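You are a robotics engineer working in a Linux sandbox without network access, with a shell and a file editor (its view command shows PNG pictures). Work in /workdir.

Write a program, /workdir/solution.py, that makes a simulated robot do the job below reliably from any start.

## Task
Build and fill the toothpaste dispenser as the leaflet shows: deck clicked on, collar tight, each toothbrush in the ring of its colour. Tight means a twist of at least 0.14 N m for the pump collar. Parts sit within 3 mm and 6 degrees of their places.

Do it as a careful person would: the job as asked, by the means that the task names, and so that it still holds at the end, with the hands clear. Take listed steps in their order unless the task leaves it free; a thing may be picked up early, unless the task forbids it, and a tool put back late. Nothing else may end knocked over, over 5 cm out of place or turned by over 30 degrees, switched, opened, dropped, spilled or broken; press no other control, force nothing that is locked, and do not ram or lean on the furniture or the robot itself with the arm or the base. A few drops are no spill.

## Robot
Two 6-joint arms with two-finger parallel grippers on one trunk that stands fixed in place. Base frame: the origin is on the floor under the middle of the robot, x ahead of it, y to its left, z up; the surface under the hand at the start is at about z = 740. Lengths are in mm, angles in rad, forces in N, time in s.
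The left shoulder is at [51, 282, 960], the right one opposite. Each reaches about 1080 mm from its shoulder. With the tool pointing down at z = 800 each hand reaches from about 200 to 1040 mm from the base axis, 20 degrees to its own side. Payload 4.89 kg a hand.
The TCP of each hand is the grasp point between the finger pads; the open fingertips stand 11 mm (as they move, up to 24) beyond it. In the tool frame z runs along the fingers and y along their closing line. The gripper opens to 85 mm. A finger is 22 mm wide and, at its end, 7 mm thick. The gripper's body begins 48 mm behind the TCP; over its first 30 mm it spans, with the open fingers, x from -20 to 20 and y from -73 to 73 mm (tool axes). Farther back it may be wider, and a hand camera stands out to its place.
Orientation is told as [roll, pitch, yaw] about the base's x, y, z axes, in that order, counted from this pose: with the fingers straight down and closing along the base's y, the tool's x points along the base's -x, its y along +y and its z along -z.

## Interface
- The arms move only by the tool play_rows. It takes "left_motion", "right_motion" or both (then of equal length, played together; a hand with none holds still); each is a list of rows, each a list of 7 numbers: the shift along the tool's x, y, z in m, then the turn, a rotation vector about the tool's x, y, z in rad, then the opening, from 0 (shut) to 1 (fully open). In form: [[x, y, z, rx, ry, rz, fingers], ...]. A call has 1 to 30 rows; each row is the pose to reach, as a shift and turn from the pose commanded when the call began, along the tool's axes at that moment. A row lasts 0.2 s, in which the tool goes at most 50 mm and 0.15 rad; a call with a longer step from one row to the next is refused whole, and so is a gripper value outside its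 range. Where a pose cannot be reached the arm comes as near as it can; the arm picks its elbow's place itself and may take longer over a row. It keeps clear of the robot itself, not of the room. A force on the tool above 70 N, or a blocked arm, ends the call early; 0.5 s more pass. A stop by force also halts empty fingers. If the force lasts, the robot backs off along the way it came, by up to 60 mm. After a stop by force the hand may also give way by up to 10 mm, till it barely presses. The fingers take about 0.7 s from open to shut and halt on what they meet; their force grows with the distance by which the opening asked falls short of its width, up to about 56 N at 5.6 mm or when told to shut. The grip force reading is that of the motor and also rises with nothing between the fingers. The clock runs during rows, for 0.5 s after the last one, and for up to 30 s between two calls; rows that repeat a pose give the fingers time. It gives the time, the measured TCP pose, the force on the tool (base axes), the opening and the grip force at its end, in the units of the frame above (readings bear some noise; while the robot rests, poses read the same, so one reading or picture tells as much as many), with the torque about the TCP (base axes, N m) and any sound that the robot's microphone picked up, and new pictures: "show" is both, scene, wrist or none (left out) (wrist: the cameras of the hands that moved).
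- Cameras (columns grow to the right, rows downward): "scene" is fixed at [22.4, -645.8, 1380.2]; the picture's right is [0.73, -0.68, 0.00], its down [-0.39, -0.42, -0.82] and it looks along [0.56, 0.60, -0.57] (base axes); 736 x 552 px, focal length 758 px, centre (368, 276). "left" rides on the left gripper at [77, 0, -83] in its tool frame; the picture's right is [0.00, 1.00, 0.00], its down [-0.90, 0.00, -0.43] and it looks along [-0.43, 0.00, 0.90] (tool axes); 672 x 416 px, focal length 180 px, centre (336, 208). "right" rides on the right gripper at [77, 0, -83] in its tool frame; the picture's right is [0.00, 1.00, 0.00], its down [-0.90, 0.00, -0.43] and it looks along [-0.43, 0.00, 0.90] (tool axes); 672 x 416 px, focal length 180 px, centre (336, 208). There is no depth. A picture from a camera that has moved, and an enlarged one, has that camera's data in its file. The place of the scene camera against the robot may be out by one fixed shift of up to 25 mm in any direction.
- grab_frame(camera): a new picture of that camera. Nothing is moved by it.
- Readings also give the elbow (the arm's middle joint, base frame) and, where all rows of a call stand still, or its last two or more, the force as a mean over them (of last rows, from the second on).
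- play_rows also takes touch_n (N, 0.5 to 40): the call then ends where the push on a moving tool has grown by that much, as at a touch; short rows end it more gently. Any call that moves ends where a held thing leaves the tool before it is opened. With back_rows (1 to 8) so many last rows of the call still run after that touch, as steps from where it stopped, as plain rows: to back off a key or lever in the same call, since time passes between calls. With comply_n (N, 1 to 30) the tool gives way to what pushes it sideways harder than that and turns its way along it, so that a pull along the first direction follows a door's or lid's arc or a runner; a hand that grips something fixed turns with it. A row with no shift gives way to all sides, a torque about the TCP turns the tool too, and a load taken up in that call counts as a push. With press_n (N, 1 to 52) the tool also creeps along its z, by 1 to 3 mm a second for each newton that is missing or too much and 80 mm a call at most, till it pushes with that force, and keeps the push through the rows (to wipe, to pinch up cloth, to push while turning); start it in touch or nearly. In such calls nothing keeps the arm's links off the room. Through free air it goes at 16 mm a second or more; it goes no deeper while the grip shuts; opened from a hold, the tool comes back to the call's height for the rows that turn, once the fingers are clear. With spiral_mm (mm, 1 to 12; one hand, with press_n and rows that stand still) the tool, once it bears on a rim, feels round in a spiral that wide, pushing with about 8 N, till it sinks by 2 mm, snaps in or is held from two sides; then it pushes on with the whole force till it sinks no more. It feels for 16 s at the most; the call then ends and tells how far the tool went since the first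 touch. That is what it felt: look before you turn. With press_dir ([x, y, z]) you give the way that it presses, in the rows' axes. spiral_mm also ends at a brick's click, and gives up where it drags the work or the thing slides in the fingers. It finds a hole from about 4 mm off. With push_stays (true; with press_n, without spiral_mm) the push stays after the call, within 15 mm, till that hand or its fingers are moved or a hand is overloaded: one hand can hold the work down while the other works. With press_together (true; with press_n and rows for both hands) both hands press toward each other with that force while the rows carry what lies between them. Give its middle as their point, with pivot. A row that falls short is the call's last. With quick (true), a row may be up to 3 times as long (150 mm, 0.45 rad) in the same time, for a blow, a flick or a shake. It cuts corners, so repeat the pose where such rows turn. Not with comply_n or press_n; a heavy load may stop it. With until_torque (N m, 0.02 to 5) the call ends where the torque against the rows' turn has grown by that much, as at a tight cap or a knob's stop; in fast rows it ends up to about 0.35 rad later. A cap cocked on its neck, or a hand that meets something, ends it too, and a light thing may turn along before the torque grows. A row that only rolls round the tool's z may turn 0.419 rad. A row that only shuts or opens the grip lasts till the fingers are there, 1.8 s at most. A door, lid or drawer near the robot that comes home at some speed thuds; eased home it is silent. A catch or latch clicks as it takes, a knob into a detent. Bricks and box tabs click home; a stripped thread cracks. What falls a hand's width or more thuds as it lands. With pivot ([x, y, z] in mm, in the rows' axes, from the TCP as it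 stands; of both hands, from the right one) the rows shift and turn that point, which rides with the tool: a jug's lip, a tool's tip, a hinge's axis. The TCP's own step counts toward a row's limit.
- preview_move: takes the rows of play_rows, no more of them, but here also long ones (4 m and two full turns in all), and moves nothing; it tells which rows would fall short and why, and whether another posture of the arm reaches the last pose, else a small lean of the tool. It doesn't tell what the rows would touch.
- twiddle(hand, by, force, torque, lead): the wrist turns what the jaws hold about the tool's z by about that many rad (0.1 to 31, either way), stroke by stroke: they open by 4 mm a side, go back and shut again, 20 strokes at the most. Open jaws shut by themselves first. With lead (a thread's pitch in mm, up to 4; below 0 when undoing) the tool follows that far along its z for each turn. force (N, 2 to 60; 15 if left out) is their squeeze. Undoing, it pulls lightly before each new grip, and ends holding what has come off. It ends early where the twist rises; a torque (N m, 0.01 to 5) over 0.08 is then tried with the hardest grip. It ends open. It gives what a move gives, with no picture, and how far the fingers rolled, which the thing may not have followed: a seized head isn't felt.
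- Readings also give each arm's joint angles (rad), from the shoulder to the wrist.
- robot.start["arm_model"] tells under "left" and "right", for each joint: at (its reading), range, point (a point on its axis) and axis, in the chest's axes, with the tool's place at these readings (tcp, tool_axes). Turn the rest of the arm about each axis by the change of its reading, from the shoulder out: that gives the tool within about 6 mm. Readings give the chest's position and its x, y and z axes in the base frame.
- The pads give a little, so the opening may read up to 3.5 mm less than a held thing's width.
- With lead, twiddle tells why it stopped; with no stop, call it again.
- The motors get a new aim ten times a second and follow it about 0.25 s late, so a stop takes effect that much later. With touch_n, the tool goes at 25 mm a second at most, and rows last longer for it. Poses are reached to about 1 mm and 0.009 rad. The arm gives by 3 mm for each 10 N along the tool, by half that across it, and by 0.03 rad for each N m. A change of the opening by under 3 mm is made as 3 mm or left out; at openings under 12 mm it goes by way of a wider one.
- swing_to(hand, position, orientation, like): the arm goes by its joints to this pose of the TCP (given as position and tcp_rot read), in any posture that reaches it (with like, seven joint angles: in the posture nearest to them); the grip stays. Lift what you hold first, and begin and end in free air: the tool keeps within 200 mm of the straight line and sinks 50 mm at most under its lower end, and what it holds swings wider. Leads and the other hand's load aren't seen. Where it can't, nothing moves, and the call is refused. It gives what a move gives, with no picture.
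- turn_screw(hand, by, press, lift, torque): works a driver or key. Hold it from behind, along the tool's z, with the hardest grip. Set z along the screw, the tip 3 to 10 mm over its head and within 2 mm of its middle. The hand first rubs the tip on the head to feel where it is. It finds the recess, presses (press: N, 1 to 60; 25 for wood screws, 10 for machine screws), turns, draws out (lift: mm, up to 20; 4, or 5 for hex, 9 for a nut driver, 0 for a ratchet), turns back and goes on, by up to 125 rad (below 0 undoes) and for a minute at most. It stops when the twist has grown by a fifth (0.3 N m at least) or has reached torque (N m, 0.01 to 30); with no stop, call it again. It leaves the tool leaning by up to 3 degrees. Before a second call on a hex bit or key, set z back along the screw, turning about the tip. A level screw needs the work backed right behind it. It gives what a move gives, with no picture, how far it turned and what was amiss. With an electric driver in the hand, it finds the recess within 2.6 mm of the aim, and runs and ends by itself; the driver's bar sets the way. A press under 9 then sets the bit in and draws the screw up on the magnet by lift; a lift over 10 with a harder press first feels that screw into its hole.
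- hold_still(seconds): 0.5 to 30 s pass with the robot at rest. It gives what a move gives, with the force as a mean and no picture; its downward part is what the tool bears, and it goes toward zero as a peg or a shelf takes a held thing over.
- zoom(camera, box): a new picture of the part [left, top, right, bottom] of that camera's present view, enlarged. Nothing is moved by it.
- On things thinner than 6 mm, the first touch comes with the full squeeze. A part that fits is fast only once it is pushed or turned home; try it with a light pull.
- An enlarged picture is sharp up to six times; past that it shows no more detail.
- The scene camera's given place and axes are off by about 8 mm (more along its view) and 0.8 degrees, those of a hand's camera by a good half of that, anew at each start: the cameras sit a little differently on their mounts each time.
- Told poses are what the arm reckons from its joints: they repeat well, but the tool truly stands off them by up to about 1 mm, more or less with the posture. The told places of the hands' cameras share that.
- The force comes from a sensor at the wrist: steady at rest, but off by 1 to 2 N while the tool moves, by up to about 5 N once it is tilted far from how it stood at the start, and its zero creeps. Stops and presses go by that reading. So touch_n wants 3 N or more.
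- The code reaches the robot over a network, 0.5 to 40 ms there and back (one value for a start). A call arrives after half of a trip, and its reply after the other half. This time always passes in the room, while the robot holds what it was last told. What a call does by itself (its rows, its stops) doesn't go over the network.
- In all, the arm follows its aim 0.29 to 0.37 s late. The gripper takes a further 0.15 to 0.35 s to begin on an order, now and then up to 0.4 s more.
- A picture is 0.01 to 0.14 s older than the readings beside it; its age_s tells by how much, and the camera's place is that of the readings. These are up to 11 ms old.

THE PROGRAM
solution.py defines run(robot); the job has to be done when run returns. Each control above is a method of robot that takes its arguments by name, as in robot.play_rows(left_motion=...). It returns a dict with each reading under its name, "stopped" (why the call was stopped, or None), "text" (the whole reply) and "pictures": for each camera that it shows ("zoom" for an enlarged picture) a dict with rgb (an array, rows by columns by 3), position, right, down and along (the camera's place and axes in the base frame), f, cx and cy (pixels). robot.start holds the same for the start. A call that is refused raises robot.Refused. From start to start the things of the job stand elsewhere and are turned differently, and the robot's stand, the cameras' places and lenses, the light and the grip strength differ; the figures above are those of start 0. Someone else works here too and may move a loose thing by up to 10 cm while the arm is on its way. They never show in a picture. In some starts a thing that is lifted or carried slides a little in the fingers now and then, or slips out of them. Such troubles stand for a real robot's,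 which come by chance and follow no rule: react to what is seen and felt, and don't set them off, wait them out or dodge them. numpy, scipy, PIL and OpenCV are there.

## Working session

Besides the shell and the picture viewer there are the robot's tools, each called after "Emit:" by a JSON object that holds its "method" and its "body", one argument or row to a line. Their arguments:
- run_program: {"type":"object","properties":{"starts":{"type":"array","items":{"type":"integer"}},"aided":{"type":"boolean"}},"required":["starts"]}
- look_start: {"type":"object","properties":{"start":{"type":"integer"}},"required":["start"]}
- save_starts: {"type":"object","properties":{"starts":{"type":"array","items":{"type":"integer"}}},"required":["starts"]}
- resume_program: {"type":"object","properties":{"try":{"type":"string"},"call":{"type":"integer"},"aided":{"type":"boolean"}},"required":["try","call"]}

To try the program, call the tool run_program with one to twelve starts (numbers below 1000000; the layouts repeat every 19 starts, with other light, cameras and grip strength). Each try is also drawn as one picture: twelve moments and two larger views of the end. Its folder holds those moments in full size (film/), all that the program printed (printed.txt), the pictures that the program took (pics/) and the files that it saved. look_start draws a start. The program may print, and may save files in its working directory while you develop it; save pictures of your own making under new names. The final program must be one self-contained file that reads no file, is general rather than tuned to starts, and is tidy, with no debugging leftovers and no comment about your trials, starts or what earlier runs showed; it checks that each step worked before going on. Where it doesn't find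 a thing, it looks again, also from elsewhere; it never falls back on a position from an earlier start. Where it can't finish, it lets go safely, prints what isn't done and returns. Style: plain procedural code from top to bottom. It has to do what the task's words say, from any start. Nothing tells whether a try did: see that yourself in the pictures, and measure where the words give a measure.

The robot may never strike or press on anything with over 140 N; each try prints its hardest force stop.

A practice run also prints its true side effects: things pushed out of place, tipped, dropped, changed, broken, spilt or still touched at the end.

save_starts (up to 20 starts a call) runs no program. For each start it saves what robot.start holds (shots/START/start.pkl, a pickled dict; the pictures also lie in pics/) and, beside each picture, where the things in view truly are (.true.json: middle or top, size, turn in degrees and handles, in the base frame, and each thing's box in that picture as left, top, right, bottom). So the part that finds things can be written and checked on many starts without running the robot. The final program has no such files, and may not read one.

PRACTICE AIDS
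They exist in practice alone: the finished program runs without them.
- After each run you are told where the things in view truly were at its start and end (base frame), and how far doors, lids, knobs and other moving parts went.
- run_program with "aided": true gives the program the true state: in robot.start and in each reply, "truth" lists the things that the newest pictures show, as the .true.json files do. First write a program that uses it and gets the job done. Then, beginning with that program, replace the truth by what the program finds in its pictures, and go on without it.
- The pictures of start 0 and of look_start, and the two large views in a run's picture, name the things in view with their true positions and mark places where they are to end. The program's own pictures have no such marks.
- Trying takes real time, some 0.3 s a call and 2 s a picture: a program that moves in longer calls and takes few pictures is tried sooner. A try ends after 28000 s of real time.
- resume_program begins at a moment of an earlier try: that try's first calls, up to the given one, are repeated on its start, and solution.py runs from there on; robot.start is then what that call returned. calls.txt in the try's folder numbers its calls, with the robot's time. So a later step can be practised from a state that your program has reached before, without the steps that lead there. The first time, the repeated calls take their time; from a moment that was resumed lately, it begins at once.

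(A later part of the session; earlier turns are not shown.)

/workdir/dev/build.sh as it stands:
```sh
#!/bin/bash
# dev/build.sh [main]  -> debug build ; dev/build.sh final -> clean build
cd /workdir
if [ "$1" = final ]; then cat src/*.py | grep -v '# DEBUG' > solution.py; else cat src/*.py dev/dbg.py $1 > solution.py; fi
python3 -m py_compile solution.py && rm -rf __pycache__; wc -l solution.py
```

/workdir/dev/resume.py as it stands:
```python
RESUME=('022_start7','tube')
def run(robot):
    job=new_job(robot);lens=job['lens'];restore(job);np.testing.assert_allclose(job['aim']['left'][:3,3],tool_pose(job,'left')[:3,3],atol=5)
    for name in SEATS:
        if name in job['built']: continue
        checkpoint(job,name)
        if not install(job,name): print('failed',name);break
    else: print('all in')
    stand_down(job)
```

```bash
cd /workdir && cat src/85_finish.py src/90_run.py
```

```text
# ---------------------------------------------------------------- pushing home, tightening and checking

TIGHT = 0.18
MOST_TURNS = 5


def entered(job, name):
    """Whether a part is at least some way into its seat."""
    target, way, left = own_seat(job, name)
    distance, angle = offset(name, job["poses"][name], shift(*(way * left)) @ target)
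    return left < SEATS[name]["depth"] - 1 and distance < 8 and angle < 12


def push_home(job, name):
    """Pushes a part home with the fingertips. Tells whether they got there."""
    measure_seat(job, hand_at_work(job), SEATS[name])
    maps, (target, way, left) = height_maps(job, name), own_seat(job, name)
    left = max(left, 0) + (12 if name == "drawer" else 5)
    start = shift(*(way * left))
    hand, push = easiest(job, PUSHES[name], (0,), (maps, target), (maps, start @ target))
    if not hand:
        make_room(job, name)
        return False
    goal = target @ push["tool"]
    job["opening"][hand] = push["width"]
    if not travel(job, hand, shift(z=22) @ start @ goal):
        return False
    if move(job, hand, start @ goal, 3, touch_n=4):
        advance(job, hand, way, left + 1.4)
        if SEATS[name]["snug"]:
            press_down(job, hand, 48)
        left = (tool_pose(job, hand) - goal)[:3, 3] @ way
        note(job, "pushed", hand, push["cost"], left)  # DEBUG
        move(job, hand, shift(*(3 * way)) @ job["aim"][hand])
    job["poses"][name] = shift(*(way * left)) @ target
    withdraw(job, hand)
    return -3 < left < 2


def click_deck(job):
    """Pushes the deck home. Tells whether it has clicked; if not, the pump is pushed home again, as it can prop the deck up."""
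    if push_home(job, "deck") and job["clicked"]:
        return True
    push_home(job, "pump")
    return False


def square(job, name, pinches, spare):
    """Centres and squares a part in its seat by closing the fingers round it. Tells whether they closed that far."""
    target = own_seat(job, name)[0]
    hand, pinch = easiest(job, pinches, (0, spare), (height_maps(job, name), target))
    if not hand:
        return False
    tool, closed = target @ pinch["tool"], False
    job["opening"][hand] = pinch["width"] + spare
    if travel(job, hand, shift(z=20) @ tool):
        settle(job, hand, shift(z=16) @ tool, np.zeros(3), 0.4)
        if move(job, hand, shift(z=-16) @ job["aim"][hand], 3, touch_n=4):
            set_fingers(job, hand, pinch["width"] + 7)
            closed = set_fingers(job, hand, pinch["width"] + 0.6) < pinch["width"] + 3
            note(job, "pinch", job["reading"][hand + "_gripper_width"], job["reading"][hand + "_gripper_force"], force_on(job, hand))  # DEBUG
            set_fingers(job, hand, pinch["width"] + 12)
    withdraw(job, hand)
    return closed


def widest_arc(job, middle):
    """The hand and the longest run of tool poses, 10 degrees apart, through which it can turn about a spot."""
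    maps, arcs = height_maps(job, "collar"), []
    for hand in HANDS:
        tools = [shift(*middle) @ DOWN @ turn("z", angle) for angle in range(0, 360, 10)]
        free = [stance_cost(maps, hand, tool, (38 + RELEASE,)) < np.inf and abs(joints(hand, tool)[5]) < 2.6
                and joints(hand, shift(z=HOVER) @ tool) is not None for tool in tools]
        for is_free, run in itertools.groupby(zip(tools * 2, free * 2), key=lambda pair: pair[1]):
            if is_free:
                arcs.append((hand, [tool for tool, _ in run]))
    return max(arcs, key=lambda arc: len(arc[1]) - 10 * parked(job, arc[0]), default=(None, []))


def twist_on(job, hand):
    """The torque against a clockwise turn about the tool's axis, as a mean of a few readings."""
    moments = []
    for _ in range(3):
        job["reading"] = job["robot"].hold_still(seconds=0.5)
        moments.append(job["reading"][hand + "_moment"])
    return -np.mean(moments, axis=0) @ job["aim"][hand][:3, 2]


def roll(job, hand, degrees, pace, **options):
    start = job["aim"][hand]
    angles = np.linspace(0, degrees, int(abs(degrees) / pace) + 2)[1:]
    return play(job, hand, [start @ turn("z", angle) for angle in angles], **options)


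def twist_tight(job, hand, idle):
    """Turns on in small steps until the twist has stayed high enough. Tells whether it did."""
    twists = [0.0, 0.0]
    for _ in range(20):
        roll(job, hand, 2, 2)
        twists.append(twist_on(job, hand) - idle)
        if np.mean(twists[-3:]) > TIGHT:
            note(job, "final twist", np.round(twists[2:], 2))  # DEBUG
            return True
    note(job, "no twist", np.round(twists[2:], 2))  # DEBUG
    return False


def tighten(job):
    """Screws the collar down stroke by stroke, then twists it tight. Tells whether it felt tight.

    A collar that turns on and on without taking the thread is noted as lying upside down.
    """
    target, _, left = own_seat(job, "collar")
    hand, arc = widest_arc(job, (target @ GRASPS["collar"][0]["tool"])[:3, 3])
    if len(arc) < 9:
        return False
    first, stroke, turned, tight = shift(z=max(left, 0)) @ arc[0], 10 * (len(arc) - 6), 0.0, False
    job["opening"][hand] = 38 + RELEASE
    if travel(job, hand, shift(z=25) @ first) and move(job, hand, first, 3, touch_n=5):
        while turned < MOST_TURNS * 360:
            idle_force, idle_twist = force_on(job, hand), twist_on(job, hand)
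            if abs(set_fingers(job, hand, 26) - 38) > 3:
                break
            tight = not roll(job, hand, stroke, 4, press_n=6, until_torque=0.07) and twist_tight(job, hand, idle_twist)
            note(job, "stroke", stroke, (tool_pose(job, hand) - arc[0])[:3, 3], force_on(job, hand))  # DEBUG
            ease_off(job, hand, idle_force)
            set_fingers(job, hand, 38 + RELEASE)
            if tight:
                break
            angle = (heading(first) - heading(job["aim"][hand]) + 10) % 360 - 10
            roll(job, hand, -angle, 7.5)
            turned += max(angle, 20)
    withdraw(job, hand)
    if not tight and measure_seat(job, hand, SEATS["collar"]) and measure(job, hand, "collar", LOOSE) and turned >= MOST_TURNS * 360:
        job["poses"]["collar"] = job["poses"]["collar"] @ LOOKALIKES["collar"]
    return tight


def seen_in_seat(job, hand, name):
    """Looks, from where a hand stands, whether a part sits in its seat."""
    job["poses"][name] = own_seat(job, name)[0]
    if not (measure_seat(job, hand, SEATS[name]) and measure(job, hand, name, PLACED, LOOSE)):
        return False
    target = own_seat(job, name)[0]
    distance, angle = offset(name, job["poses"][name], target)
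    note(job, "placed", name, distance, angle)  # DEBUG
    if distance > 3 or angle > 5:
        return False
    job["poses"][name] = target
    return True


def in_place(job, name):
    """Looks whether a part sits in its seat, and again from the clearest sides if it does not seem to."""
    if seen_in_seat(job, hand_at_work(job), name):
        return True
    dots = apply(job["poses"][name], MODELS[name]["dots"][:200])
    stands = sorted(viewpoints(job, dots.mean(0), 25), key=lambda stand: hidden(view_from(job, *stand)["eye"], dots, others(job, name)).mean())
    return any(travel(job, hand, tool) and seen_in_seat(job, hand, name) for hand, tool in stands[:2])


def finish(job, name):
    """Brings a part that has entered its seat all the way home. Tells whether that was felt and seen."""
    if name == "collar":
        felt = tighten(job)
    elif name == "deck":
        felt = click_deck(job)
    elif name in PUSHES:
        felt = push_home(job, name)
    elif name in BRUSHES and not job["held askew"]:
        felt = True
    else:
        felt = all(square(job, name, *pinch) for pinch in PINCHES.get(name, []))
    return felt and in_place(job, name)


# ---------------------------------------------------------------- the whole job

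def new_job(robot):
    job = {"robot": robot, "reading": robot.start, "poses": {}, "homes": {}, "built": set(), "lost": set(),
           "clicked": False, "jolted": False, "held askew": False,
           "held": dict.fromkeys(HANDS), "opening": dict.fromkeys(HANDS, OPEN), "aim": {},
           "mount": dict.fromkeys(HANDS, np.eye(4)), "lens": {}, "grey": {}}
    for hand in HANDS:
        picture = robot.grab_frame(camera=hand)["pictures"][hand]
        job["aim"][hand] = tool_pose(job, hand)
        job["lens"][hand] = {"place": inverse(job["aim"][hand]) @ camera_pose(picture), "f": picture["f"],
                             "centre": np.array([picture["cx"], picture["cy"]]), "size": np.array(picture["rgb"].shape[1::-1])}
    return job


def get_ready(job):
    """Calibrates the cameras and finds all things. Gives what went wrong, or None."""
    for hand in HANDS:
        move(job, hand, raised(hand, job["aim"][hand], LOOKOUT))
    for hand in HANDS:
        if not any((attempt == 0 and "deck" in job["poses"] or find_deck(job)) and calibrate(job, hand) for attempt in range(3)):
            return "the deck was not found"
    job["hub"] = job["poses"]["deck"][:2, 3]
    take_stock(job, 0, -90, 90)
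    missing = [name for name in MODELS if name not in job["poses"]]
    return "not found: " + ", ".join(missing) if missing else None


def install(job, name):
    """Brings a part into its seat, starting over from where things are when a step fails. Tells whether it is in."""
    job["failed"], failures, asides = [], 0, [-90, 90]
    for _ in range(14):
        if any(job["held"].values()) or not find_lost(job):
            break
        if entered(job, name) and (failures < 2 or name in ("drawer", "collar")):
            job["built"].add(name)
            if finish(job, name):
                return True
            failures += 1
        else:
            job["built"].discard(name)
            failures = 0
            if not move_toward_seat(job, name):
                if not asides:
                    break
                take_stock(job, asides.pop())
    job["built"].discard(name)
    return False


def build(job):
    """Puts the parts in, in the order of the leaflet, and looks the loose ones over at the end. Gives what went wrong, or None."""
    job["built"].add("case")
    for _ in range(3):
        for name in [name for name in SEATS if name not in job["built"]]:
            checkpoint(job, name)  # DEBUG
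            job["clicked"] = False
            if not install(job, name):
                return f"the {name} could not be put in"
        checkpoint(job, "inspection")  # DEBUG
        if job["jolted"]:
            job["jolted"] = not square(job, "tube", *PINCHES["tube"][0])
        displaced = {name for name in ("soap", *BEAKERS, "tube", *BRUSHES) if not in_place(job, name)}
        if not displaced:
            return None
        job["built"] -= displaced
    return "some parts do not stay in their places"


def stand_down(job):
    """Sets whatever a hand still holds down where it was taken, and takes both hands clear."""
    for hand in HANDS:
        if holding(job, hand) and travel(job, hand, shift(z=HOVER) @ job["taken at"]):
            move(job, hand, job["taken at"], 4, touch_n=4)
            let_go(job, hand)
    for hand in HANDS:
        travel(job, hand, PARKED[hand])


def run(robot):
    job = new_job(robot)
    try:
        trouble = get_ready(job) or build(job)
    except robot.Refused as refusal:
        trouble = f"the robot refused a call ({refusal})"
    stand_down(job)
    if trouble:
        print(f"Stopped: {trouble}. Not done: {', '.join(name for name in SEATS if name not in job['built'])}.")
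    else:
        print("The dispenser is built and filled.")
```

Emit:
{"method": "run_program", "body": {
  "starts": [200,201,202,203,204,205,206,207,208,209,210,211]
}}

```text
start 200: the program ran to its end; ended at 1648 s after 884 calls; force stops 0; side effects: none; picture: runs/035_start200/film.png
truly, at the start (base frame, mm): dispenser case middle [653.0, -93.0, 771.0], turned -97.0 degrees; brush rest middle [634.0, 125.0, 767.0], turned 121.0 degrees; paste pump middle [476.0, 244.0, 781.0], turned -44.0 degrees; push paddle middle [542.0, 269.0, 772.0], turned -87.0 degrees; floss drawer middle [501.0, 125.0, 755.0], turned -149.0 degrees; mint toothpaste middle [538.0, 383.0, 753.0], turned 105.0 degrees; red toothbrush middle [649.0, -353.0, 837.0], turned -86.0 degrees; yellow toothbrush middle [643.0, -263.0, 837.0], turned -86.0 degrees; green toothbrush middle [651.0, -397.0, 837.0], turned -86.0 degrees; blue toothbrush middle [646.0, -308.0, 837.0], turned -86.0 degrees; small beaker middle [502.0, -293.0, 779.0], turned -27.0 degrees; small beaker middle [470.0, -471.0, 779.0], turned -149.0 degrees; soap holder middle [408.0, -309.0, 748.0], turned -123.0 degrees; amber soap middle [785.0, -432.0, 752.0], turned -55.0 degrees; top deck middle [458.0, -81.0, 756.0], turned -77.0 degrees; pump collar middle [415.0, 166.0, 748.0], turned 107.0 degrees
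truly, at the end (base frame, mm): dispenser case middle [667.0, -92.0, 771.0], turned -92.0 degrees; brush rest middle [708.0, -48.0, 771.0], turned 88.0 degrees; paste pump middle [648.0, -15.0, 785.0], turned -93.0 degrees; push paddle middle [613.0, -14.0, 772.0], turned -92.0 degrees; floss drawer middle [625.0, -150.0, 759.0], turned -92.0 degrees; mint toothpaste middle [647.0, -15.0, 881.0], turned -92.0 degrees; red toothbrush middle [708.0, 3.0, 840.0], turned -93.0 degrees; yellow toothbrush middle [707.0, -31.0, 840.0], turned -93.0 degrees; green toothbrush middle [705.0, -65.0, 840.0], turned -93.0 degrees; blue toothbrush middle [704.0, -99.0, 840.0], turned -93.0 degrees; small beaker middle [633.0, -174.0, 847.0], turned -22.0 degrees; small beaker middle [694.0, -177.0, 847.0], turned -104.0 degrees; soap holder middle [638.0, -93.0, 816.0], turned -92.0 degrees; amber soap middle [638.0, -93.0, 824.0], turned -92.0 degrees; top deck middle [667.0, -92.0, 812.0], turned -92.0 degrees; pump collar middle [648.0, -15.0, 817.0], turned 109.0 degrees
The dispenser is built and filled.

start 201: the program ran to its end; ended at 1447 s after 780 calls; force stops 0; side effects: none; picture: runs/035_start201/film.png
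truly, at the start (base frame, mm): dispenser case middle [757.0, 0.0, 771.0], turned -93.0 degrees; brush rest middle [881.0, 212.0, 767.0], turned -72.0 degrees; paste pump middle [876.0, -4.0, 781.0], turned -172.0 degrees; push paddle middle [691.0, 439.0, 772.0], turned -104.0 degrees; floss drawer middle [580.0, 456.0, 755.0], turned -156.0 degrees; mint toothpaste middle [735.0, 253.0, 753.0], turned -19.0 degrees; red toothbrush middle [879.0, -356.0, 837.0], turned -81.0 degrees; yellow toothbrush middle [865.0, -267.0, 837.0], turned -81.0 degrees; green toothbrush middle [887.0, -400.0, 837.0], turned -81.0 degrees; blue toothbrush middle [872.0, -311.0, 837.0], turned -81.0 degrees; small beaker middle [703.0, -397.0, 779.0], turned 25.0 degrees; small beaker middle [552.0, -183.0, 779.0], turned 10.0 degrees; soap holder middle [585.0, -327.0, 748.0], turned -81.0 degrees; amber soap middle [712.0, -268.0, 752.0], turned -123.0 degrees; top deck middle [604.0, 2.0, 756.0], turned -89.0 degrees; pump collar middle [621.0, 243.0, 748.0], turned 148.0 degrees
truly, at the end (base frame, mm): dispenser case middle [758.0, -1.0, 771.0], turned -92.0 degrees; brush rest middle [799.0, 43.0, 771.0], turned -92.0 degrees; paste pump middle [739.0, 76.0, 785.0], turned -94.0 degrees; push paddle middle [705.0, 77.0, 772.0], turned -92.0 degrees; floss drawer middle [716.0, -59.0, 759.0], turned -92.0 degrees; mint toothpaste middle [738.0, 76.0, 882.0], turned 88.0 degrees; red toothbrush middle [799.0, 93.0, 840.0], turned -92.0 degrees; yellow toothbrush middle [797.0, 59.0, 840.0], turned -93.0 degrees; green toothbrush middle [797.0, 25.0, 840.0], turned -92.0 degrees; blue toothbrush middle [794.0, -8.0, 840.0], turned -92.0 degrees; small beaker middle [723.0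, -84.0, 847.0], turned 55.0 degrees; small beaker middle [786.0, -85.0, 847.0], turned 12.0 degrees; soap holder middle [730.0, -2.0, 816.0], turned -92.0 degrees; amber soap middle [730.0, -2.0, 824.0], turned -92.0 degrees; top deck middle [758.0, -1.0, 812.0], turned -92.0 degrees; pump collar middle [738.0, 76.0, 817.0], turned 147.0 degrees
The dispenser is built and filled.

start 202: the program ran to its end; ended at 1634 s after 887 calls; force stops 0; side effects: none; picture: runs/035_start202/film.png
truly, at the start (base frame, mm): dispenser case middle [750.0, -81.0, 771.0], turned -93.0 degrees; brush rest middle [769.0, 235.0, 767.0], turned -161.0 degrees; paste pump middle [741.0, 329.0, 781.0], turned -139.0 degrees; push paddle middle [559.0, 298.0, 772.0], turned -92.0 degrees; floss drawer middle [543.0, 103.0, 755.0], turned -180.0 degrees; mint toothpaste middle [607.0, 424.0, 753.0], turned 111.0 degrees; red toothbrush middle [770.0, -354.0, 837.0], turned -100.0 degrees; yellow toothbrush middle [786.0, -265.0, 837.0], turned -100.0 degrees; green toothbrush middle [763.0, -398.0, 837.0], turned -100.0 degrees; blue toothbrush middle [778.0, -309.0, 837.0], turned -100.0 degrees; small beaker middle [963.0, -350.0, 779.0], turned -27.0 degrees; small beaker middle [856.0, -515.0, 779.0], turned -50.0 degrees; soap holder middle [629.0, -464.0, 748.0], turned 174.0 degrees; amber soap middle [653.0, -324.0, 752.0], turned -106.0 degrees; top deck middle [561.0, -118.0, 756.0], turned -90.0 degrees; pump collar middle [803.0, 113.0, 748.0], turned 72.0 degrees
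truly, at the end (base frame, mm): dispenser case middle [770.0, -79.0, 771.0], turned -87.0 degrees; brush rest middle [807.0, -32.0, 771.0], turned -87.0 degrees; paste pump middle [744.0, -4.0, 785.0], turned 92.0 degrees; push paddle middle [710.0, -6.0, 772.0], turned -87.0 degrees; floss drawer middle [734.0, -141.0, 759.0], turned -87.0 degrees; mint toothpaste middle [744.0, -4.0, 881.0], turned 93.0 degrees; red toothbrush middle [802.0, 18.0, 840.0], turned -87.0 degrees; yellow toothbrush middle [804.0, -16.0, 840.0], turned -88.0 degrees; green toothbrush middle [806.0, -50.0, 840.0], turned -88.0 degrees; blue toothbrush middle [808.0, -83.0, 840.0], turned -87.0 degrees; small beaker middle [805.0, -161.0, 847.0], turned -20.0 degrees; small beaker middle [744.0, -165.0, 847.0], turned -46.0 degrees; soap holder middle [742.0, -83.0, 816.0], turned -86.0 degrees; amber soap middle [742.0, -83.0, 824.0], turned -86.0 degrees; top deck middle [770.0, -79.0, 812.0], turned -87.0 degrees; pump collar middle [744.0, -4.0, 817.0], turned 117.0 degrees
The dispenser is built and filled.

start 203: the program ran to its end; ended at 1773 s after 935 calls; force stops 0; side effects: none; picture: runs/035_start203/film.png
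truly, at the start (base frame, mm): dispenser case middle [762.0, -46.0, 771.0], turned 87.0 degrees; brush rest middle [564.0, 145.0, 767.0], turned 13.0 degrees; paste pump middle [787.0, 300.0, 781.0], turned 38.0 degrees; push paddle middle [597.0, 407.0, 772.0], turned -101.0 degrees; floss drawer middle [729.0, 209.0, 755.0], turned -73.0 degrees; mint toothpaste middle [574.0, 223.0, 753.0], turned -157.0 degrees; red toothbrush middle [806.0, -321.0, 837.0], turned -91.0 degrees; yellow toothbrush middle [809.0, -231.0, 837.0], turned -92.0 degrees; green toothbrush middle [805.0, -366.0, 837.0], turned -92.0 degrees; blue toothbrush middle [807.0, -276.0, 837.0], turned -91.0 degrees; small beaker middle [616.0, -225.0, 779.0], turned -74.0 degrees; small beaker middle [733.0, -315.0, 779.0], turned -75.0 degrees; soap holder middle [897.0, -365.0, 748.0], turned -117.0 degrees; amber soap middle [840.0, -476.0, 752.0], turned 97.0 degrees; top deck middle [591.0, -30.0, 756.0], turned -96.0 degrees; pump collar middle [802.0, 130.0, 748.0], turned -91.0 degrees
truly, at the end (base frame, mm): dispenser case middle [736.0, -34.0, 771.0], turned 102.0 degrees; brush rest middle [707.0, -87.0, 771.0], turned 103.0 degrees; paste pump middle [774.0, -103.0, 785.0], turned -78.0 degrees; push paddle middle [807.0, -96.0, 772.0], turned 102.0 degrees; floss drawer middle [762.0, 33.0, 759.0], turned 102.0 degrees; mint toothpaste middle [774.0, -103.0, 881.0], turned -78.0 degrees; red toothbrush middle [720.0, -136.0, 840.0], turned 102.0 degrees; yellow toothbrush middle [713.0, -103.0, 840.0], turned 102.0 degrees; green toothbrush middle [705.0, -69.0, 840.0], turned 102.0 degrees; blue toothbrush middle [699.0, -36.0, 840.0], turned 102.0 degrees; small beaker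 middle [689.0, 42.0, 847.0], turned -60.0 degrees; small beaker middle [749.0, 55.0, 847.0], turned -60.0 degrees; soap holder middle [763.0, -26.0, 816.0], turned 102.0 degrees; amber soap middle [762.0, -25.0, 824.0], turned 102.0 degrees; top deck middle [736.0, -34.0, 812.0], turned 102.0 degrees; pump collar middle [774.0, -103.0, 817.0], turned -155.0 degrees
The dispenser is built and filled.

start 204: the program ran to its end; ended at 1464 s after 765 calls; force stops 0; side effects: none; picture: runs/035_start204/film.png
truly, at the start (base frame, mm): dispenser case middle [665.0, -69.0, 771.0], turned 93.0 degrees; brush rest middle [712.0, 228.0, 767.0], turned -95.0 degrees; paste pump middle [805.0, 117.0, 781.0], turned 36.0 degrees; push paddle middle [528.0, 203.0, 772.0], turned -87.0 degrees; floss drawer middle [496.0, 41.0, 755.0], turned -6.0 degrees; mint toothpaste middle [648.0, 133.0, 753.0], turned -65.0 degrees; red toothbrush middle [749.0, -334.0, 837.0], turned -70.0 degrees; yellow toothbrush middle [719.0, -249.0, 837.0], turned -71.0 degrees; green toothbrush middle [764.0, -376.0, 837.0], turned -71.0 degrees; blue toothbrush middle [734.0, -292.0, 837.0], turned -70.0 degrees; small beaker middle [528.0, -325.0, 779.0], turned -73.0 degrees; small beaker middle [492.0, -495.0, 779.0], turned -81.0 degrees; soap holder middle [605.0, -427.0, 748.0], turned -140.0 degrees; amber soap middle [646.0, -577.0, 752.0], turned 132.0 degrees; top deck middle [503.0, -143.0, 756.0], turned -94.0 degrees; pump collar middle [455.0, 195.0, 748.0], turned 117.0 degrees
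truly, at the end (base frame, mm): dispenser case middle [652.0, -69.0, 771.0], turned 94.0 degrees; brush rest middle [615.0, -117.0, 771.0], turned -86.0 degrees; paste pump middle [679.0, -143.0, 785.0], turned 2.0 degrees; push paddle middle [714.0, -141.0, 772.0], turned 94.0 degrees; floss drawer middle [688.0, -7.0, 759.0], turned 94.0 degrees; mint toothpaste middle [680.0, -144.0, 881.0], turned 94.0 degrees; red toothbrush middle [620.0, -168.0, 840.0], turned 94.0 degrees; yellow toothbrush middle [618.0, -134.0, 840.0], turned 94.0 degrees; green toothbrush middle [617.0, -100.0, 840.0], turned 94.0 degrees; blue toothbrush middle [614.0, -66.0, 840.0], turned 94.0 degrees; small beaker middle [677.0, 17.0, 847.0], turned -60.0 degrees; small beaker middle [616.0, 13.0, 847.0], turned -33.0 degrees; soap holder middle [680.0, -65.0, 816.0], turned -86.0 degrees; amber soap middle [679.0, -65.0, 824.0], turned 94.0 degrees; top deck middle [652.0, -69.0, 812.0], turned 94.0 degrees; pump collar middle [679.0, -143.0, 817.0], turned 124.0 degrees
The dispenser is built and filled.

start 205: the program ran to its end; ended at 1488 s after 797 calls; force stops 0; side effects: none; picture: runs/035_start205/film.png
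truly, at the start (base frame, mm): dispenser case middle [746.0, -51.0, 771.0], turned -99.0 degrees; brush rest middle [890.0, 259.0, 767.0], turned 112.0 degrees; paste pump middle [527.0, 210.0, 781.0], turned 150.0 degrees; push paddle middle [588.0, 336.0, 772.0], turned -100.0 degrees; floss drawer middle [658.0, 138.0, 755.0], turned -98.0 degrees; mint toothpaste middle [761.0, 254.0, 753.0], turned 140.0 degrees; red toothbrush middle [712.0, -330.0, 837.0], turned -115.0 degrees; yellow toothbrush middle [751.0, -249.0, 837.0], turned -115.0 degrees; green toothbrush middle [693.0, -371.0, 837.0], turned -115.0 degrees; blue toothbrush middle [732.0, -290.0, 837.0], turned -115.0 degrees; small beaker middle [874.0, -392.0, 779.0], turned 75.0 degrees; small beaker middle [602.0, -475.0, 779.0], turned 100.0 degrees; soap holder middle [601.0, -330.0, 748.0], turned -39.0 degrees; amber soap middle [783.0, -459.0, 752.0], turned 171.0 degrees; top deck middle [565.0, -66.0, 756.0], turned -98.0 degrees; pump collar middle [757.0, 362.0, 748.0], turned 177.0 degrees
truly, at the end (base frame, mm): dispenser case middle [748.0, -52.0, 771.0], turned -99.0 degrees; brush rest middle [794.0, -13.0, 771.0], turned 81.0 degrees; paste pump middle [737.0, 26.0, 785.0], turned 80.0 degrees; push paddle middle [703.0, 31.0, 772.0], turned -98.0 degrees; floss drawer middle [700.0, -105.0, 759.0], turned -98.0 degrees; mint toothpaste middle [737.0, 27.0, 882.0], turned 81.0 degrees; red toothbrush middle [799.0, 38.0, 840.0], turned -98.0 degrees; yellow toothbrush middle [793.0, 5.0, 840.0], turned -98.0 degrees; green toothbrush middle [788.0, -30.0, 840.0], turned -98.0 degrees; blue toothbrush middle [784.0, -62.0, 840.0], turned -98.0 degrees; small beaker middle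 [766.0, -141.0, 847.0], turned 86.0 degrees; small beaker middle [705.0, -130.0, 847.0], turned 135.0 degrees; soap holder middle [719.0, -50.0, 816.0], turned -98.0 degrees; amber soap middle [720.0, -48.0, 824.0], turned -98.0 degrees; top deck middle [748.0, -52.0, 812.0], turned -98.0 degrees; pump collar middle [737.0, 26.0, 817.0], turned 165.0 degrees
The dispenser is built and filled.

start 206: the program ran to its end; ended at 1407 s after 762 calls; force stops 0; side effects: none; picture: runs/035_start206/film.png
truly, at the start (base frame, mm): dispenser case middle [643.0, -134.0, 771.0], turned 65.0 degrees; brush rest middle [676.0, 44.0, 767.0], turned -169.0 degrees; paste pump middle [413.0, 149.0, 781.0], turned -99.0 degrees; push paddle middle [625.0, 247.0, 772.0], turned -82.0 degrees; floss drawer middle [479.0, 47.0, 755.0], turned -19.0 degrees; mint toothpaste middle [632.0, 150.0, 753.0], turned 102.0 degrees; red toothbrush middle [678.0, -407.0, 837.0], turned -70.0 degrees; yellow toothbrush middle [648.0, -322.0, 837.0], turned -70.0 degrees; green toothbrush middle [693.0, -449.0, 837.0], turned -70.0 degrees; blue toothbrush middle [663.0, -365.0, 837.0], turned -70.0 degrees; small beaker middle [802.0, -479.0, 779.0], turned 4.0 degrees; small beaker middle [560.0, -480.0, 779.0], turned -41.0 degrees; soap holder middle [523.0, -390.0, 748.0], turned 26.0 degrees; amber soap middle [706.0, -563.0, 752.0], turned -118.0 degrees; top deck middle [447.0, -147.0, 756.0], turned -93.0 degrees; pump collar middle [433.0, 215.0, 748.0], turned -7.0 degrees
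truly, at the end (base frame, mm): dispenser case middle [632.0, -131.0, 771.0], turned 69.0 degrees; brush rest middle [579.0, -159.0, 771.0], turned -111.0 degrees; paste pump middle [626.0, -211.0, 785.0], turned 158.0 degrees; push paddle middle [657.0, -223.0, 772.0], turned 69.0 degrees; floss drawer middle [691.0, -90.0, 759.0], turned 69.0 degrees; mint toothpaste middle [626.0, -210.0, 881.0], turned 69.0 degrees; red toothbrush middle [563.0, -207.0, 840.0], turned 67.0 degrees; yellow toothbrush middle [575.0, -176.0, 840.0], turned 68.0 degrees; green toothbrush middle [587.0, -144.0, 840.0], turned 69.0 degrees; blue toothbrush middle [600.0, -112.0, 840.0], turned 68.0 degrees; small beaker middle [692.0, -65.0, 847.0], turned 5.0 degrees; small beaker middle [634.0, -43.0, 847.0], turned -9.0 degrees; soap holder middle [659.0, -140.0, 816.0], turned 69.0 degrees; amber soap middle [659.0, -140.0, 824.0], turned -111.0 degrees; top deck middle [632.0, -131.0, 812.0], turned 69.0 degrees; pump collar middle [626.0, -211.0, 817.0], turned -37.0 degrees
The dispenser is built and filled.

start 207: the program ran to its end; ended at 1405 s after 763 calls; force stops 0; side effects: none; picture: runs/035_start207/film.png
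truly, at the start (base frame, mm): dispenser case middle [667.0, 64.0, 771.0], turned -87.0 degrees; brush rest middle [744.0, 317.0, 767.0], turned 97.0 degrees; paste pump middle [623.0, 355.0, 781.0], turned 109.0 degrees; push paddle middle [569.0, 472.0, 772.0], turned -90.0 degrees; floss drawer middle [627.0, 269.0, 755.0], turned -36.0 degrees; mint toothpaste middle [499.0, 216.0, 753.0], turned 62.0 degrees; red toothbrush middle [743.0, -265.0, 837.0], turned -90.0 degrees; yellow toothbrush middle [743.0, -175.0, 837.0], turned -90.0 degrees; green toothbrush middle [743.0, -310.0, 837.0], turned -90.0 degrees; blue toothbrush middle [743.0, -220.0, 837.0], turned -90.0 degrees; small beaker middle [814.0, 63.0, 779.0], turned -149.0 degrees; small beaker middle [639.0, -290.0, 779.0], turned 72.0 degrees; soap holder middle [489.0, -181.0, 748.0], turned 161.0 degrees; amber soap middle [845.0, -212.0, 752.0], turned -20.0 degrees; top deck middle [510.0, 40.0, 756.0], turned -90.0 degrees; pump collar middle [499.0, 432.0, 748.0], turned -81.0 degrees
truly, at the end (base frame, mm): dispenser case middle [669.0, 65.0, 771.0], turned -86.0 degrees; brush rest middle [705.0, 112.0, 771.0], turned 94.0 degrees; paste pump middle [641.0, 139.0, 785.0], turned 3.0 degrees; push paddle middle [607.0, 136.0, 772.0], turned -86.0 degrees; floss drawer middle [633.0, 2.0, 759.0], turned -86.0 degrees; mint toothpaste middle [642.0, 139.0, 881.0], turned 94.0 degrees; red toothbrush middle [699.0, 162.0, 840.0], turned -86.0 degrees; yellow toothbrush middle [701.0, 128.0, 840.0], turned -86.0 degrees; green toothbrush middle [703.0, 96.0, 840.0], turned -86.0 degrees; blue toothbrush middle [707.0, 61.0, 840.0], turned -86.0 degrees; small beaker middle [644.0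, -21.0, 847.0], turned -142.0 degrees; small beaker middle [706.0, -16.0, 847.0], turned 85.0 degrees; soap holder middle [640.0, 60.0, 816.0], turned 94.0 degrees; amber soap middle [640.0, 59.0, 824.0], turned -87.0 degrees; top deck middle [669.0, 65.0, 812.0], turned -86.0 degrees; pump collar middle [641.0, 139.0, 817.0], turned -99.0 degrees
The dispenser is built and filled.

start 208: the program ran to its end; ended at 1425 s after 759 calls; force stops 0; side effects: none; picture: runs/035_start208/film.png
truly, at the start (base frame, mm): dispenser case middle [613.0, 36.0, 771.0], turned -91.0 degrees; brush rest middle [737.0, 180.0, 767.0], turned 88.0 degrees; paste pump middle [484.0, 284.0, 781.0], turned -130.0 degrees; push paddle middle [510.0, 425.0, 772.0], turned -90.0 degrees; floss drawer middle [724.0, 412.0, 755.0], turned 165.0 degrees; mint toothpaste middle [427.0, 472.0, 753.0], turned -37.0 degrees; red toothbrush middle [709.0, -211.0, 837.0], turned -91.0 degrees; yellow toothbrush middle [711.0, -121.0, 837.0], turned -91.0 degrees; green toothbrush middle [708.0, -256.0, 837.0], turned -91.0 degrees; blue toothbrush middle [710.0, -166.0, 837.0], turned -91.0 degrees; small beaker middle [597.0, -399.0, 779.0], turned 73.0 degrees; small beaker middle [558.0, -289.0, 779.0], turned -166.0 degrees; soap holder middle [569.0, -170.0, 748.0], turned -87.0 degrees; amber soap middle [735.0, -379.0, 752.0], turned 149.0 degrees; top deck middle [454.0, -9.0, 756.0], turned -90.0 degrees; pump collar middle [731.0, 23.0, 748.0], turned 30.0 degrees
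truly, at the end (base frame, mm): dispenser case middle [612.0, 38.0, 771.0], turned -91.0 degrees; brush rest middle [652.0, 83.0, 771.0], turned 89.0 degrees; paste pump middle [590.0, 114.0, 785.0], turned 179.0 degrees; push paddle middle [556.0, 114.0, 772.0], turned -91.0 degrees; floss drawer middle [571.0, -21.0, 759.0], turned -91.0 degrees; mint toothpaste middle [591.0, 115.0, 881.0], turned 90.0 degrees; red toothbrush middle [650.0, 134.0, 840.0], turned -90.0 degrees; yellow toothbrush middle [649.0, 101.0, 840.0], turned -91.0 degrees; green toothbrush middle [649.0, 66.0, 840.0], turned -92.0 degrees; blue toothbrush middle [648.0, 31.0, 840.0], turned -91.0 degrees; small beaker middle [581.0, -45.0, 847.0], turned 96.0 degrees; small beaker middle [642.0, -46.0, 847.0], turned -159.0 degrees; soap holder middle [583.0, 36.0, 816.0], turned -91.0 degrees; amber soap middle [583.0, 35.0, 824.0], turned 90.0 degrees; top deck middle [612.0, 38.0, 812.0], turned -91.0 degrees; pump collar middle [590.0, 114.0, 817.0], turned 19.0 degrees
The dispenser is built and filled.

start 209: the program ran to its end; ended at 1404 s after 728 calls; force stops 0; side effects: none; picture: runs/035_start209/film.png
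truly, at the start (base frame, mm): dispenser case middle [566.0, 4.0, 771.0], turned 87.0 degrees; brush rest middle [395.0, 214.0, 767.0], turned -14.0 degrees; paste pump middle [513.0, 179.0, 781.0], turned -18.0 degrees; push paddle middle [437.0, 380.0, 772.0], turned -57.0 degrees; floss drawer middle [537.0, 261.0, 755.0], turned 65.0 degrees; mint toothpaste middle [682.0, 188.0, 753.0], turned -7.0 degrees; red toothbrush middle [611.0, -359.0, 837.0], turned -116.0 degrees; yellow toothbrush middle [650.0, -278.0, 837.0], turned -116.0 degrees; green toothbrush middle [591.0, -400.0, 837.0], turned -116.0 degrees; blue toothbrush middle [630.0, -319.0, 837.0], turned -116.0 degrees; small beaker middle [392.0, -206.0, 779.0], turned 122.0 degrees; small beaker middle [377.0, -291.0, 779.0], turned 1.0 degrees; soap holder middle [467.0, -319.0, 748.0], turned 86.0 degrees; amber soap middle [509.0, -231.0, 752.0], turned 131.0 degrees; top deck middle [395.0, -3.0, 756.0], turned -88.0 degrees; pump collar middle [756.0, 320.0, 748.0], turned -63.0 degrees
truly, at the end (base frame, mm): dispenser case middle [563.0, 5.0, 771.0], turned 87.0 degrees; brush rest middle [521.0, -38.0, 771.0], turned -93.0 degrees; paste pump middle [581.0, -72.0, 785.0], turned 176.0 degrees; floss drawer middle [606.0, 62.0, 759.0], turned 87.0 degrees; mint toothpaste middle [581.0, -72.0, 881.0], turned 87.0 degrees; red toothbrush middle [521.0, -89.0, 840.0], turned 87.0 degrees; yellow toothbrush middle [522.0, -55.0, 840.0], turned 88.0 degrees; green toothbrush middle [524.0, -22.0, 840.0], turned 87.0 degrees; blue toothbrush middle [527.0, 14.0, 840.0], turned 87.0 degrees; small beaker middle [599.0, 86.0, 847.0], turned 132.0 degrees; small beaker middle [537.0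, 90.0, 847.0], turned 8.0 degrees; soap holder middle [591.0, 6.0, 816.0], turned 87.0 degrees; amber soap middle [590.0, 6.0, 824.0], turned 87.0 degrees; top deck middle [563.0, 5.0, 812.0], turned 87.0 degrees; pump collar middle [581.0, -72.0, 817.0], turned -83.0 degrees; toothpaste holder middle [474.0, 405.0, 755.0], turned -57.0 degrees
The dispenser is built and filled.

start 210: the program ran to its end; ended at 1433 s after 774 calls; force stops 0; side effects: none; picture: runs/035_start210/film.png
truly, at the start (base frame, mm): dispenser case middle [678.0, -99.0, 771.0], turned -87.0 degrees; brush rest middle [657.0, 189.0, 767.0], turned 168.0 degrees; paste pump middle [496.0, 371.0, 781.0], turned 128.0 degrees; push paddle middle [567.0, 349.0, 772.0], turned -91.0 degrees; floss drawer middle [837.0, 244.0, 755.0], turned 159.0 degrees; mint toothpaste middle [496.0, 258.0, 753.0], turned -108.0 degrees; red toothbrush middle [717.0, -419.0, 837.0], turned -76.0 degrees; yellow toothbrush middle [695.0, -331.0, 837.0], turned -76.0 degrees; green toothbrush middle [728.0, -462.0, 837.0], turned -76.0 degrees; blue toothbrush middle [706.0, -375.0, 837.0], turned -76.0 degrees; small beaker middle [484.0, -342.0, 779.0], turned -179.0 degrees; small beaker middle [855.0, -331.0, 779.0], turned -43.0 degrees; soap holder middle [792.0, -183.0, 748.0], turned -86.0 degrees; amber soap middle [486.0, -191.0, 752.0], turned 178.0 degrees; top deck middle [503.0, -13.0, 756.0], turned -85.0 degrees; pump collar middle [636.0, 101.0, 748.0], turned -84.0 degrees
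truly, at the end (base frame, mm): dispenser case middle [679.0, -99.0, 771.0], turned -87.0 degrees; brush rest middle [716.0, -52.0, 771.0], turned 93.0 degrees; paste pump middle [653.0, -25.0, 785.0], turned 1.0 degrees; push paddle middle [619.0, -27.0, 772.0], turned -87.0 degrees; floss drawer middle [642.0, -161.0, 759.0], turned -87.0 degrees; mint toothpaste middle [653.0, -24.0, 882.0], turned 93.0 degrees; red toothbrush middle [711.0, -1.0, 840.0], turned -86.0 degrees; yellow toothbrush middle [713.0, -36.0, 840.0], turned -86.0 degrees; green toothbrush middle [715.0, -69.0, 840.0], turned -86.0 degrees; blue toothbrush middle [717.0, -103.0, 840.0], turned -86.0 degrees; small beaker middle [651.0, -184.0, 847.0], turned -179.0 degrees; small beaker middle [714.0, -181.0, 847.0], turned -52.0 degrees; soap holder middle [651.0, -103.0, 816.0], turned -88.0 degrees; amber soap middle [651.0, -102.0, 824.0], turned 93.0 degrees; top deck middle [679.0, -99.0, 812.0], turned -87.0 degrees; pump collar middle [653.0, -25.0, 817.0], turned -61.0 degrees
The dispenser is built and filled.

start 211: the program ran to its end; ended at 1579 s after 861 calls; force stops 0; side effects: none; picture: runs/035_start211/film.png
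truly, at the start (base frame, mm): dispenser case middle [777.0, -165.0, 771.0], turned -97.0 degrees; brush rest middle [984.0, 40.0, 767.0], turned 56.0 degrees; paste pump middle [632.0, 351.0, 781.0], turned 151.0 degrees; push paddle middle [709.0, 263.0, 772.0], turned -99.0 degrees; floss drawer middle [761.0, 18.0, 755.0], turned -93.0 degrees; mint toothpaste middle [651.0, 84.0, 753.0], turned -11.0 degrees; red toothbrush middle [814.0, -427.0, 837.0], turned -72.0 degrees; yellow toothbrush middle [786.0, -342.0, 837.0], turned -72.0 degrees; green toothbrush middle [828.0, -470.0, 837.0], turned -72.0 degrees; blue toothbrush middle [800.0, -385.0, 837.0], turned -72.0 degrees; small beaker middle [850.0, -596.0, 779.0], turned -15.0 degrees; small beaker middle [688.0, -471.0, 779.0], turned 66.0 degrees; soap holder middle [562.0, -434.0, 748.0], turned 17.0 degrees; amber soap middle [659.0, -387.0, 752.0], turned -26.0 degrees; top deck middle [606.0, -143.0, 756.0], turned -93.0 degrees; pump collar middle [554.0, 68.0, 748.0], turned -39.0 degrees
truly, at the end (base frame, mm): dispenser case middle [792.0, -166.0, 771.0], turned -92.0 degrees; brush rest middle [834.0, -123.0, 771.0], turned 87.0 degrees; paste pump middle [774.0, -89.0, 785.0], turned 87.0 degrees; push paddle middle [740.0, -87.0, 772.0], turned -92.0 degrees; floss drawer middle [750.0, -224.0, 759.0], turned -92.0 degrees; mint toothpaste middle [774.0, -89.0, 881.0], turned 88.0 degrees; red toothbrush middle [834.0, -71.0, 840.0], turned -93.0 degrees; yellow toothbrush middle [832.0, -105.0, 840.0], turned -92.0 degrees; green toothbrush middle [830.0, -140.0, 840.0], turned -92.0 degrees; blue toothbrush middle [829.0, -173.0, 840.0], turned -92.0 degrees; small beaker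 middle [820.0, -251.0, 847.0], turned 9.0 degrees; small beaker middle [759.0, -249.0, 847.0], turned 86.0 degrees; soap holder middle [764.0, -167.0, 816.0], turned 88.0 degrees; amber soap middle [766.0, -166.0, 824.0], turned -92.0 degrees; top deck middle [792.0, -166.0, 812.0], turned -92.0 degrees; pump collar middle [774.0, -89.0, 817.0], turned -40.0 degrees
The dispenser is built and filled.
```

```bash
cd /workdir && ls runs/035_start205 && cat tmp/sum.sh tmp/res.sh; tmp/sum.sh 035 | cut -c1-400 | head -70
```

```text
calls.txt
cp
film
film.png
log.txt
pics
printed.txt
solution.py
v
#!/bin/bash
# tmp/sum.sh PREFIX
for d in /workdir/runs/$1*; do echo "== $(basename $d): $(tail -1 $d/log.txt | cut -c1-13) stock: $(awk '/checkpoint pump/{exit} /identify/{n++; for(i=4;i<=7;i++) if($i~/^0\.[0-9]*$/){ if($i<0.2) s=s" "$4":"$i; break}} END{print n, s}' $d/log.txt)"
awk '/checkpoint pump/{f=1} f' $d/log.txt | grep "identify\|search\|no twist\|thud\|left the tool\|crack\|limit" | sed 's/  */ /g; s/ c[0-9]*\]/]/; s/\([0-9][0-9]\)\.[0-9]*/\1/g' | cut -c1-100 | head -${2:-8}
awk '/placed/{n=NF; if($(n-1)>2.6||$n>4) print}' $d/log.txt | cut -c1-80
python - <<P
import re,collections
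L=open('$d/log.txt').read().split('\n')
c=collections.Counter(re.search(r'insert (.*?) \[',l).group(1) for l in L if ' insert ' in l);t=collections.Counter(re.search(r'transfer (.*?) (left|right)',l).group(1) for l in L if '=== transfer' in l)
print('  ins',{k:v for k,v in c.items() if v>(3 if k=='drawer' else 1)+2*t[k]},'snap' if any('snap' in l for l in L) else 'NO SNAP',[l.split()[-3:] for l in L if 'final twist' in l])
P
done
#!/bin/bash
# tmp/res.sh RUN NAME : build for resuming at a checkpoint, print the call number
cd /workdir; echo "RESUME=('$1','$2')" > dev/resume.py; cat $3 dev/none.py >> dev/resume.py; dev/build.sh dev/resume.py
t=$(grep "## checkpoint $2 t" runs/$1/log.txt | awk '{print $NF}'); awk -v t=$t '$2+0<=t+0.25{n=$0} END{print n}' runs/$1/calls.txt
== 035_start200: [1647s c311]  stock: 18 
[1257s] > heard: thud | stopped in row 7 (left hand): the held thing left the tool
[1272s] identify tube 0.4 [470 339 763 97 0. 91 ]
  ins {'drawer': 13} snap [['0.16', '0.19', '0.21]']]
== 035_start201: [1409s c277]  stock: 18 
[416s] identify drawer 0.49 [ 617 542 740 0. 0. -153]
  ins {} snap [['0.18', '0.2', ']']]
== 035_start202: [1633s c297]  stock: 18 
[619s] identify case 0.37 [769 -79 740 0. 0. -87]
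  ins {'drawer': 14} snap [['0.17', '0.18', '0.21]']]
== 035_start203: [1740s c334]  stock: 18  paddle:0.17
[1269s] identify tube 0.08 [791 -26 763 97 0. 82]
[1296s] search#164 4 tube 0.39 spot [ 775 -104] middle [838 -47 796 ] [135 -0.49 103]
[1375s] identify tube 0.45 [ 514 -196 763 97 0. 134]
  ins {} snap [['0.17', '0.2', ']']]
== 035_start204: [1453s c280]  stock: 18  paddle:0.18 yellow:0.18
[210s] > stopped in row 7 (left hand): the held thing left the tool
[1109s] identify tube 0.4 [723 149 763 97 0. -71]
[1424s c277] placed blue brush 5.721223026617759 179.98552552352317
  ins {} snap [['0.16', '0.2', '0.22]']]
== 035_start205: [1486s c282]  stock: 18 
[431s] identify drawer 0.51 [658 65 740 0. 0. -96 ]
  ins {} snap [['0.18', '0.18', '0.22]']]
== 035_start206: [1369s c264]  stock: 18 
  ins {} snap [['0.18', '0.2', ']']]
== 035_start207: [1365s c275]  stock: 18 
  ins {} snap [['0.16', '0.18', '0.21]']]
== 035_start208: [1386s c290]  stock: 18 
[342s] identify deck 0.44 [442 79 740 0. 0. -90]
[1089s] identify tube 0.45 [471 534 763 97 0. -35]
  ins {} snap [['0.17', '0.2', '0.21]']]
== 035_start209: [1365s c261]  stock: 18 
  ins {} snap [['0.15', '0.2', '0.22]']]
== 035_start210: [1395s c276]  stock: 18 
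  ins {} snap [['0.18', '0.19', '0.19]']]
== 035_start211: [1578s c295]  stock: 18 
  ins {'drawer': 14} snap [['0.17', '0.19', '0.21]']]
```

```bash
cd /workdir && cat tmp/lg.sh; tmp/lg.sh 035_start205 soap 80 | cut -c1-200 | tail -50
```

```text
#!/bin/bash
# tmp/lg.sh RUN FROM [N]
sed -n "/checkpoint $2/,\$p" /workdir/runs/$1/log.txt | sed 's/np.float64//g; s/  */ /g; s/stopped in row/row/; s/ (left hand)//; s/ (right hand)//; s/ c[0-9]*\]/]/; s/\([0-9]\.[0-9][0-9]\)[0-9]*/\1/g' | cut -c1-300 | head -${3:-60}
[987s] insert soap [ 0. -0.] left 4.19 off [-0.48 -0.24 4.19]
[1007s] pinch 52.4 0.0 [-0.3 -0.3 0.6]
[1024s] pinch 38.4 0.0 [-0.6 -0.2 0.4]
[1030s] fit#120 deck [0.58] d [-0.19 -0.06 0. ] [ 0. 0. -0.07]
[1030s] fit#121 soap holder [0.7] d [ 0.03 -0.23 0.03] [ 0.09 -0.02 -0.08]
[1030s] fit#122 soap [0.67 0.71] d [1.04 1.25 0.71] [ 0.08 -0.01 0.09]
[1030s] placed soap 1.92 0.17
[1030s] ## checkpoint first beaker t 1029.7
[1030s] === transfer first beaker right 0.0 76 [ -0. -0. 82.45 180. 0. 90. ] deck
[1037s] fit#123 first beaker [0.53 0.53] d [0.72 0.06 0. ] [ 0. 0. -0.93]
[1045s] fit#124 first beaker [0.53 0.53] d [-0.27 0.07 0. ] [0. 0. 1.76]
[1048s] gripped first beaker 52.8 26.1 [-0.3 0. 0.5]
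[1051s] fit#125 first beaker [0.38 0.4 ] d [0.35 1.45 0. ] [ 0.18 -0.18 0.31]
[1056s] fit#126 deck [0.6] d [-0.02 -0.14 0. ] [ 0. 0. -0.01]
[1056s] fit#127 first beaker [0.37 0.42] d [ 0.23 -0.32 0.02] [0.13 0.07 0.24]
[1056s] insert first beaker [-0. 0.] left 25.73 off [ 0.19 -0.3 25.73]
[1067s] lag right [-0.24 -0.74 2.81]
[1067s] fit#128 deck [0.58] d [-0.01 0.32 0. ] [0. 0. 0.02]
[1067s] fit#129 first beaker [0.46 0.47] d [-0.41 0.54 0.16] [0.01 0.17 0.29]
[1067s] insert first beaker [ 0. -0.] left 0.58 off [-0.39 -1.12 0.58]
[1076s] fit#130 deck [0.6] d [ 0.16 -0.27 0. ] [ 0. 0. -0.01]
[1076s] fit#131 first beaker [0.61 0.63] d [-0.09 -0.97 0.52] [ 0.03 0. -0.62]
[1076s] placed first beaker 1.10 0.03
[1076s] ## checkpoint second beaker t 1075.7
[1076s] === transfer second beaker right 0.0 76 [ -0. -0. 82.45 -180. 0. -120. ] deck
[1085s] lag right [-0.21 0.55 -2.35]
[1086s] fit#132 second beaker [0.6 0.59] d [0.03 0.83 0. ] [ 0. 0. -1.87]
[1093s] fit#133 second beaker [0.53 0.53] d [ 0.09 -0.1 0. ] [ 0. 0. -2.06]
[1096s] gripped second beaker 52.4 26.4 [-0.3 -0.5 0.7]
[1099s] fit#134 second beaker [0.39 0.43] d [0.33 0.89 0.17] [-0.53 0.01 -0.1 ]
[1107s] fit#135 deck [0.48] d [0.14 0.13 0. ] [0. 0. 0.04]
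[1107s] fit#136 second beaker [0.32 0.41] d [ 0.9 0.22 -0.13] [ 0.01 -0.04 -1.01]
[1107s] insert second beaker [-0. 0.] left 22.75 off [ 0.83 -0.28 22.75]
[1119s] fit#137 deck [0.44] d [-0.02 0.08 0. ] [0. 0. 0.04]
[1119s] fit#138 second beaker [0.47 0.5 ] d [-0.27 -0.38 0.22] [ 0.04 0.15 -0.11]
[1119s] insert second beaker [ 0. -0.] left 0.48 off [-0.49 -0.08 0.48]
[1127s] fit#139 deck [0.49] d [0.04 0.05 0. ] [ 0. 0. -0.]
[1127s] fit#140 second beaker [0.63 0.63] d [-0.47 0.06 0.32] [-0.05 0.11 -0.11]
[1127s] placed second beaker 0.57 0.12
[1127s] ## checkpoint tube t 1127.2
[1127s] === transfer tube left 5.3 57 [ 0. 11.58 61.58 180. 45. 90. ] pump
[1138s] lag right [1.5 1.3 0.4]
[1146s] fit#141 tube [0.72 0.74] d [-1.81 -0.72 0. ] [ 0. -0. 0.39]
[1152s] lag left [1.41 0.48 1.52]
[1157s] fit#142 tube [0.6 0.67] d [-0.4 -0.18 0. ] [-0. -0. 0.09]
[1162s] gripped tube 32.5 17.2 [ 1.4 -0.9 0.9]
[1165s] fit#143 tube [0.5 0.58] d [-1.68 -1.5 -4.71] [-1.72 1.24 -0.7 ]
[1174s] fit#144 deck [0.49] d [-0.84 -2.18 0. ] [ 0. 0. -0.28]
[1174s] fit#145 pump [0.45] d [ 0.26 -0.03 0.04] [-0.02 -0.02 0. ]
[1174s] fit#146 tube [0.18 0.44] d [ 0.67 -0.59 1.63] [-0.13 -0.06 -0.01]
```

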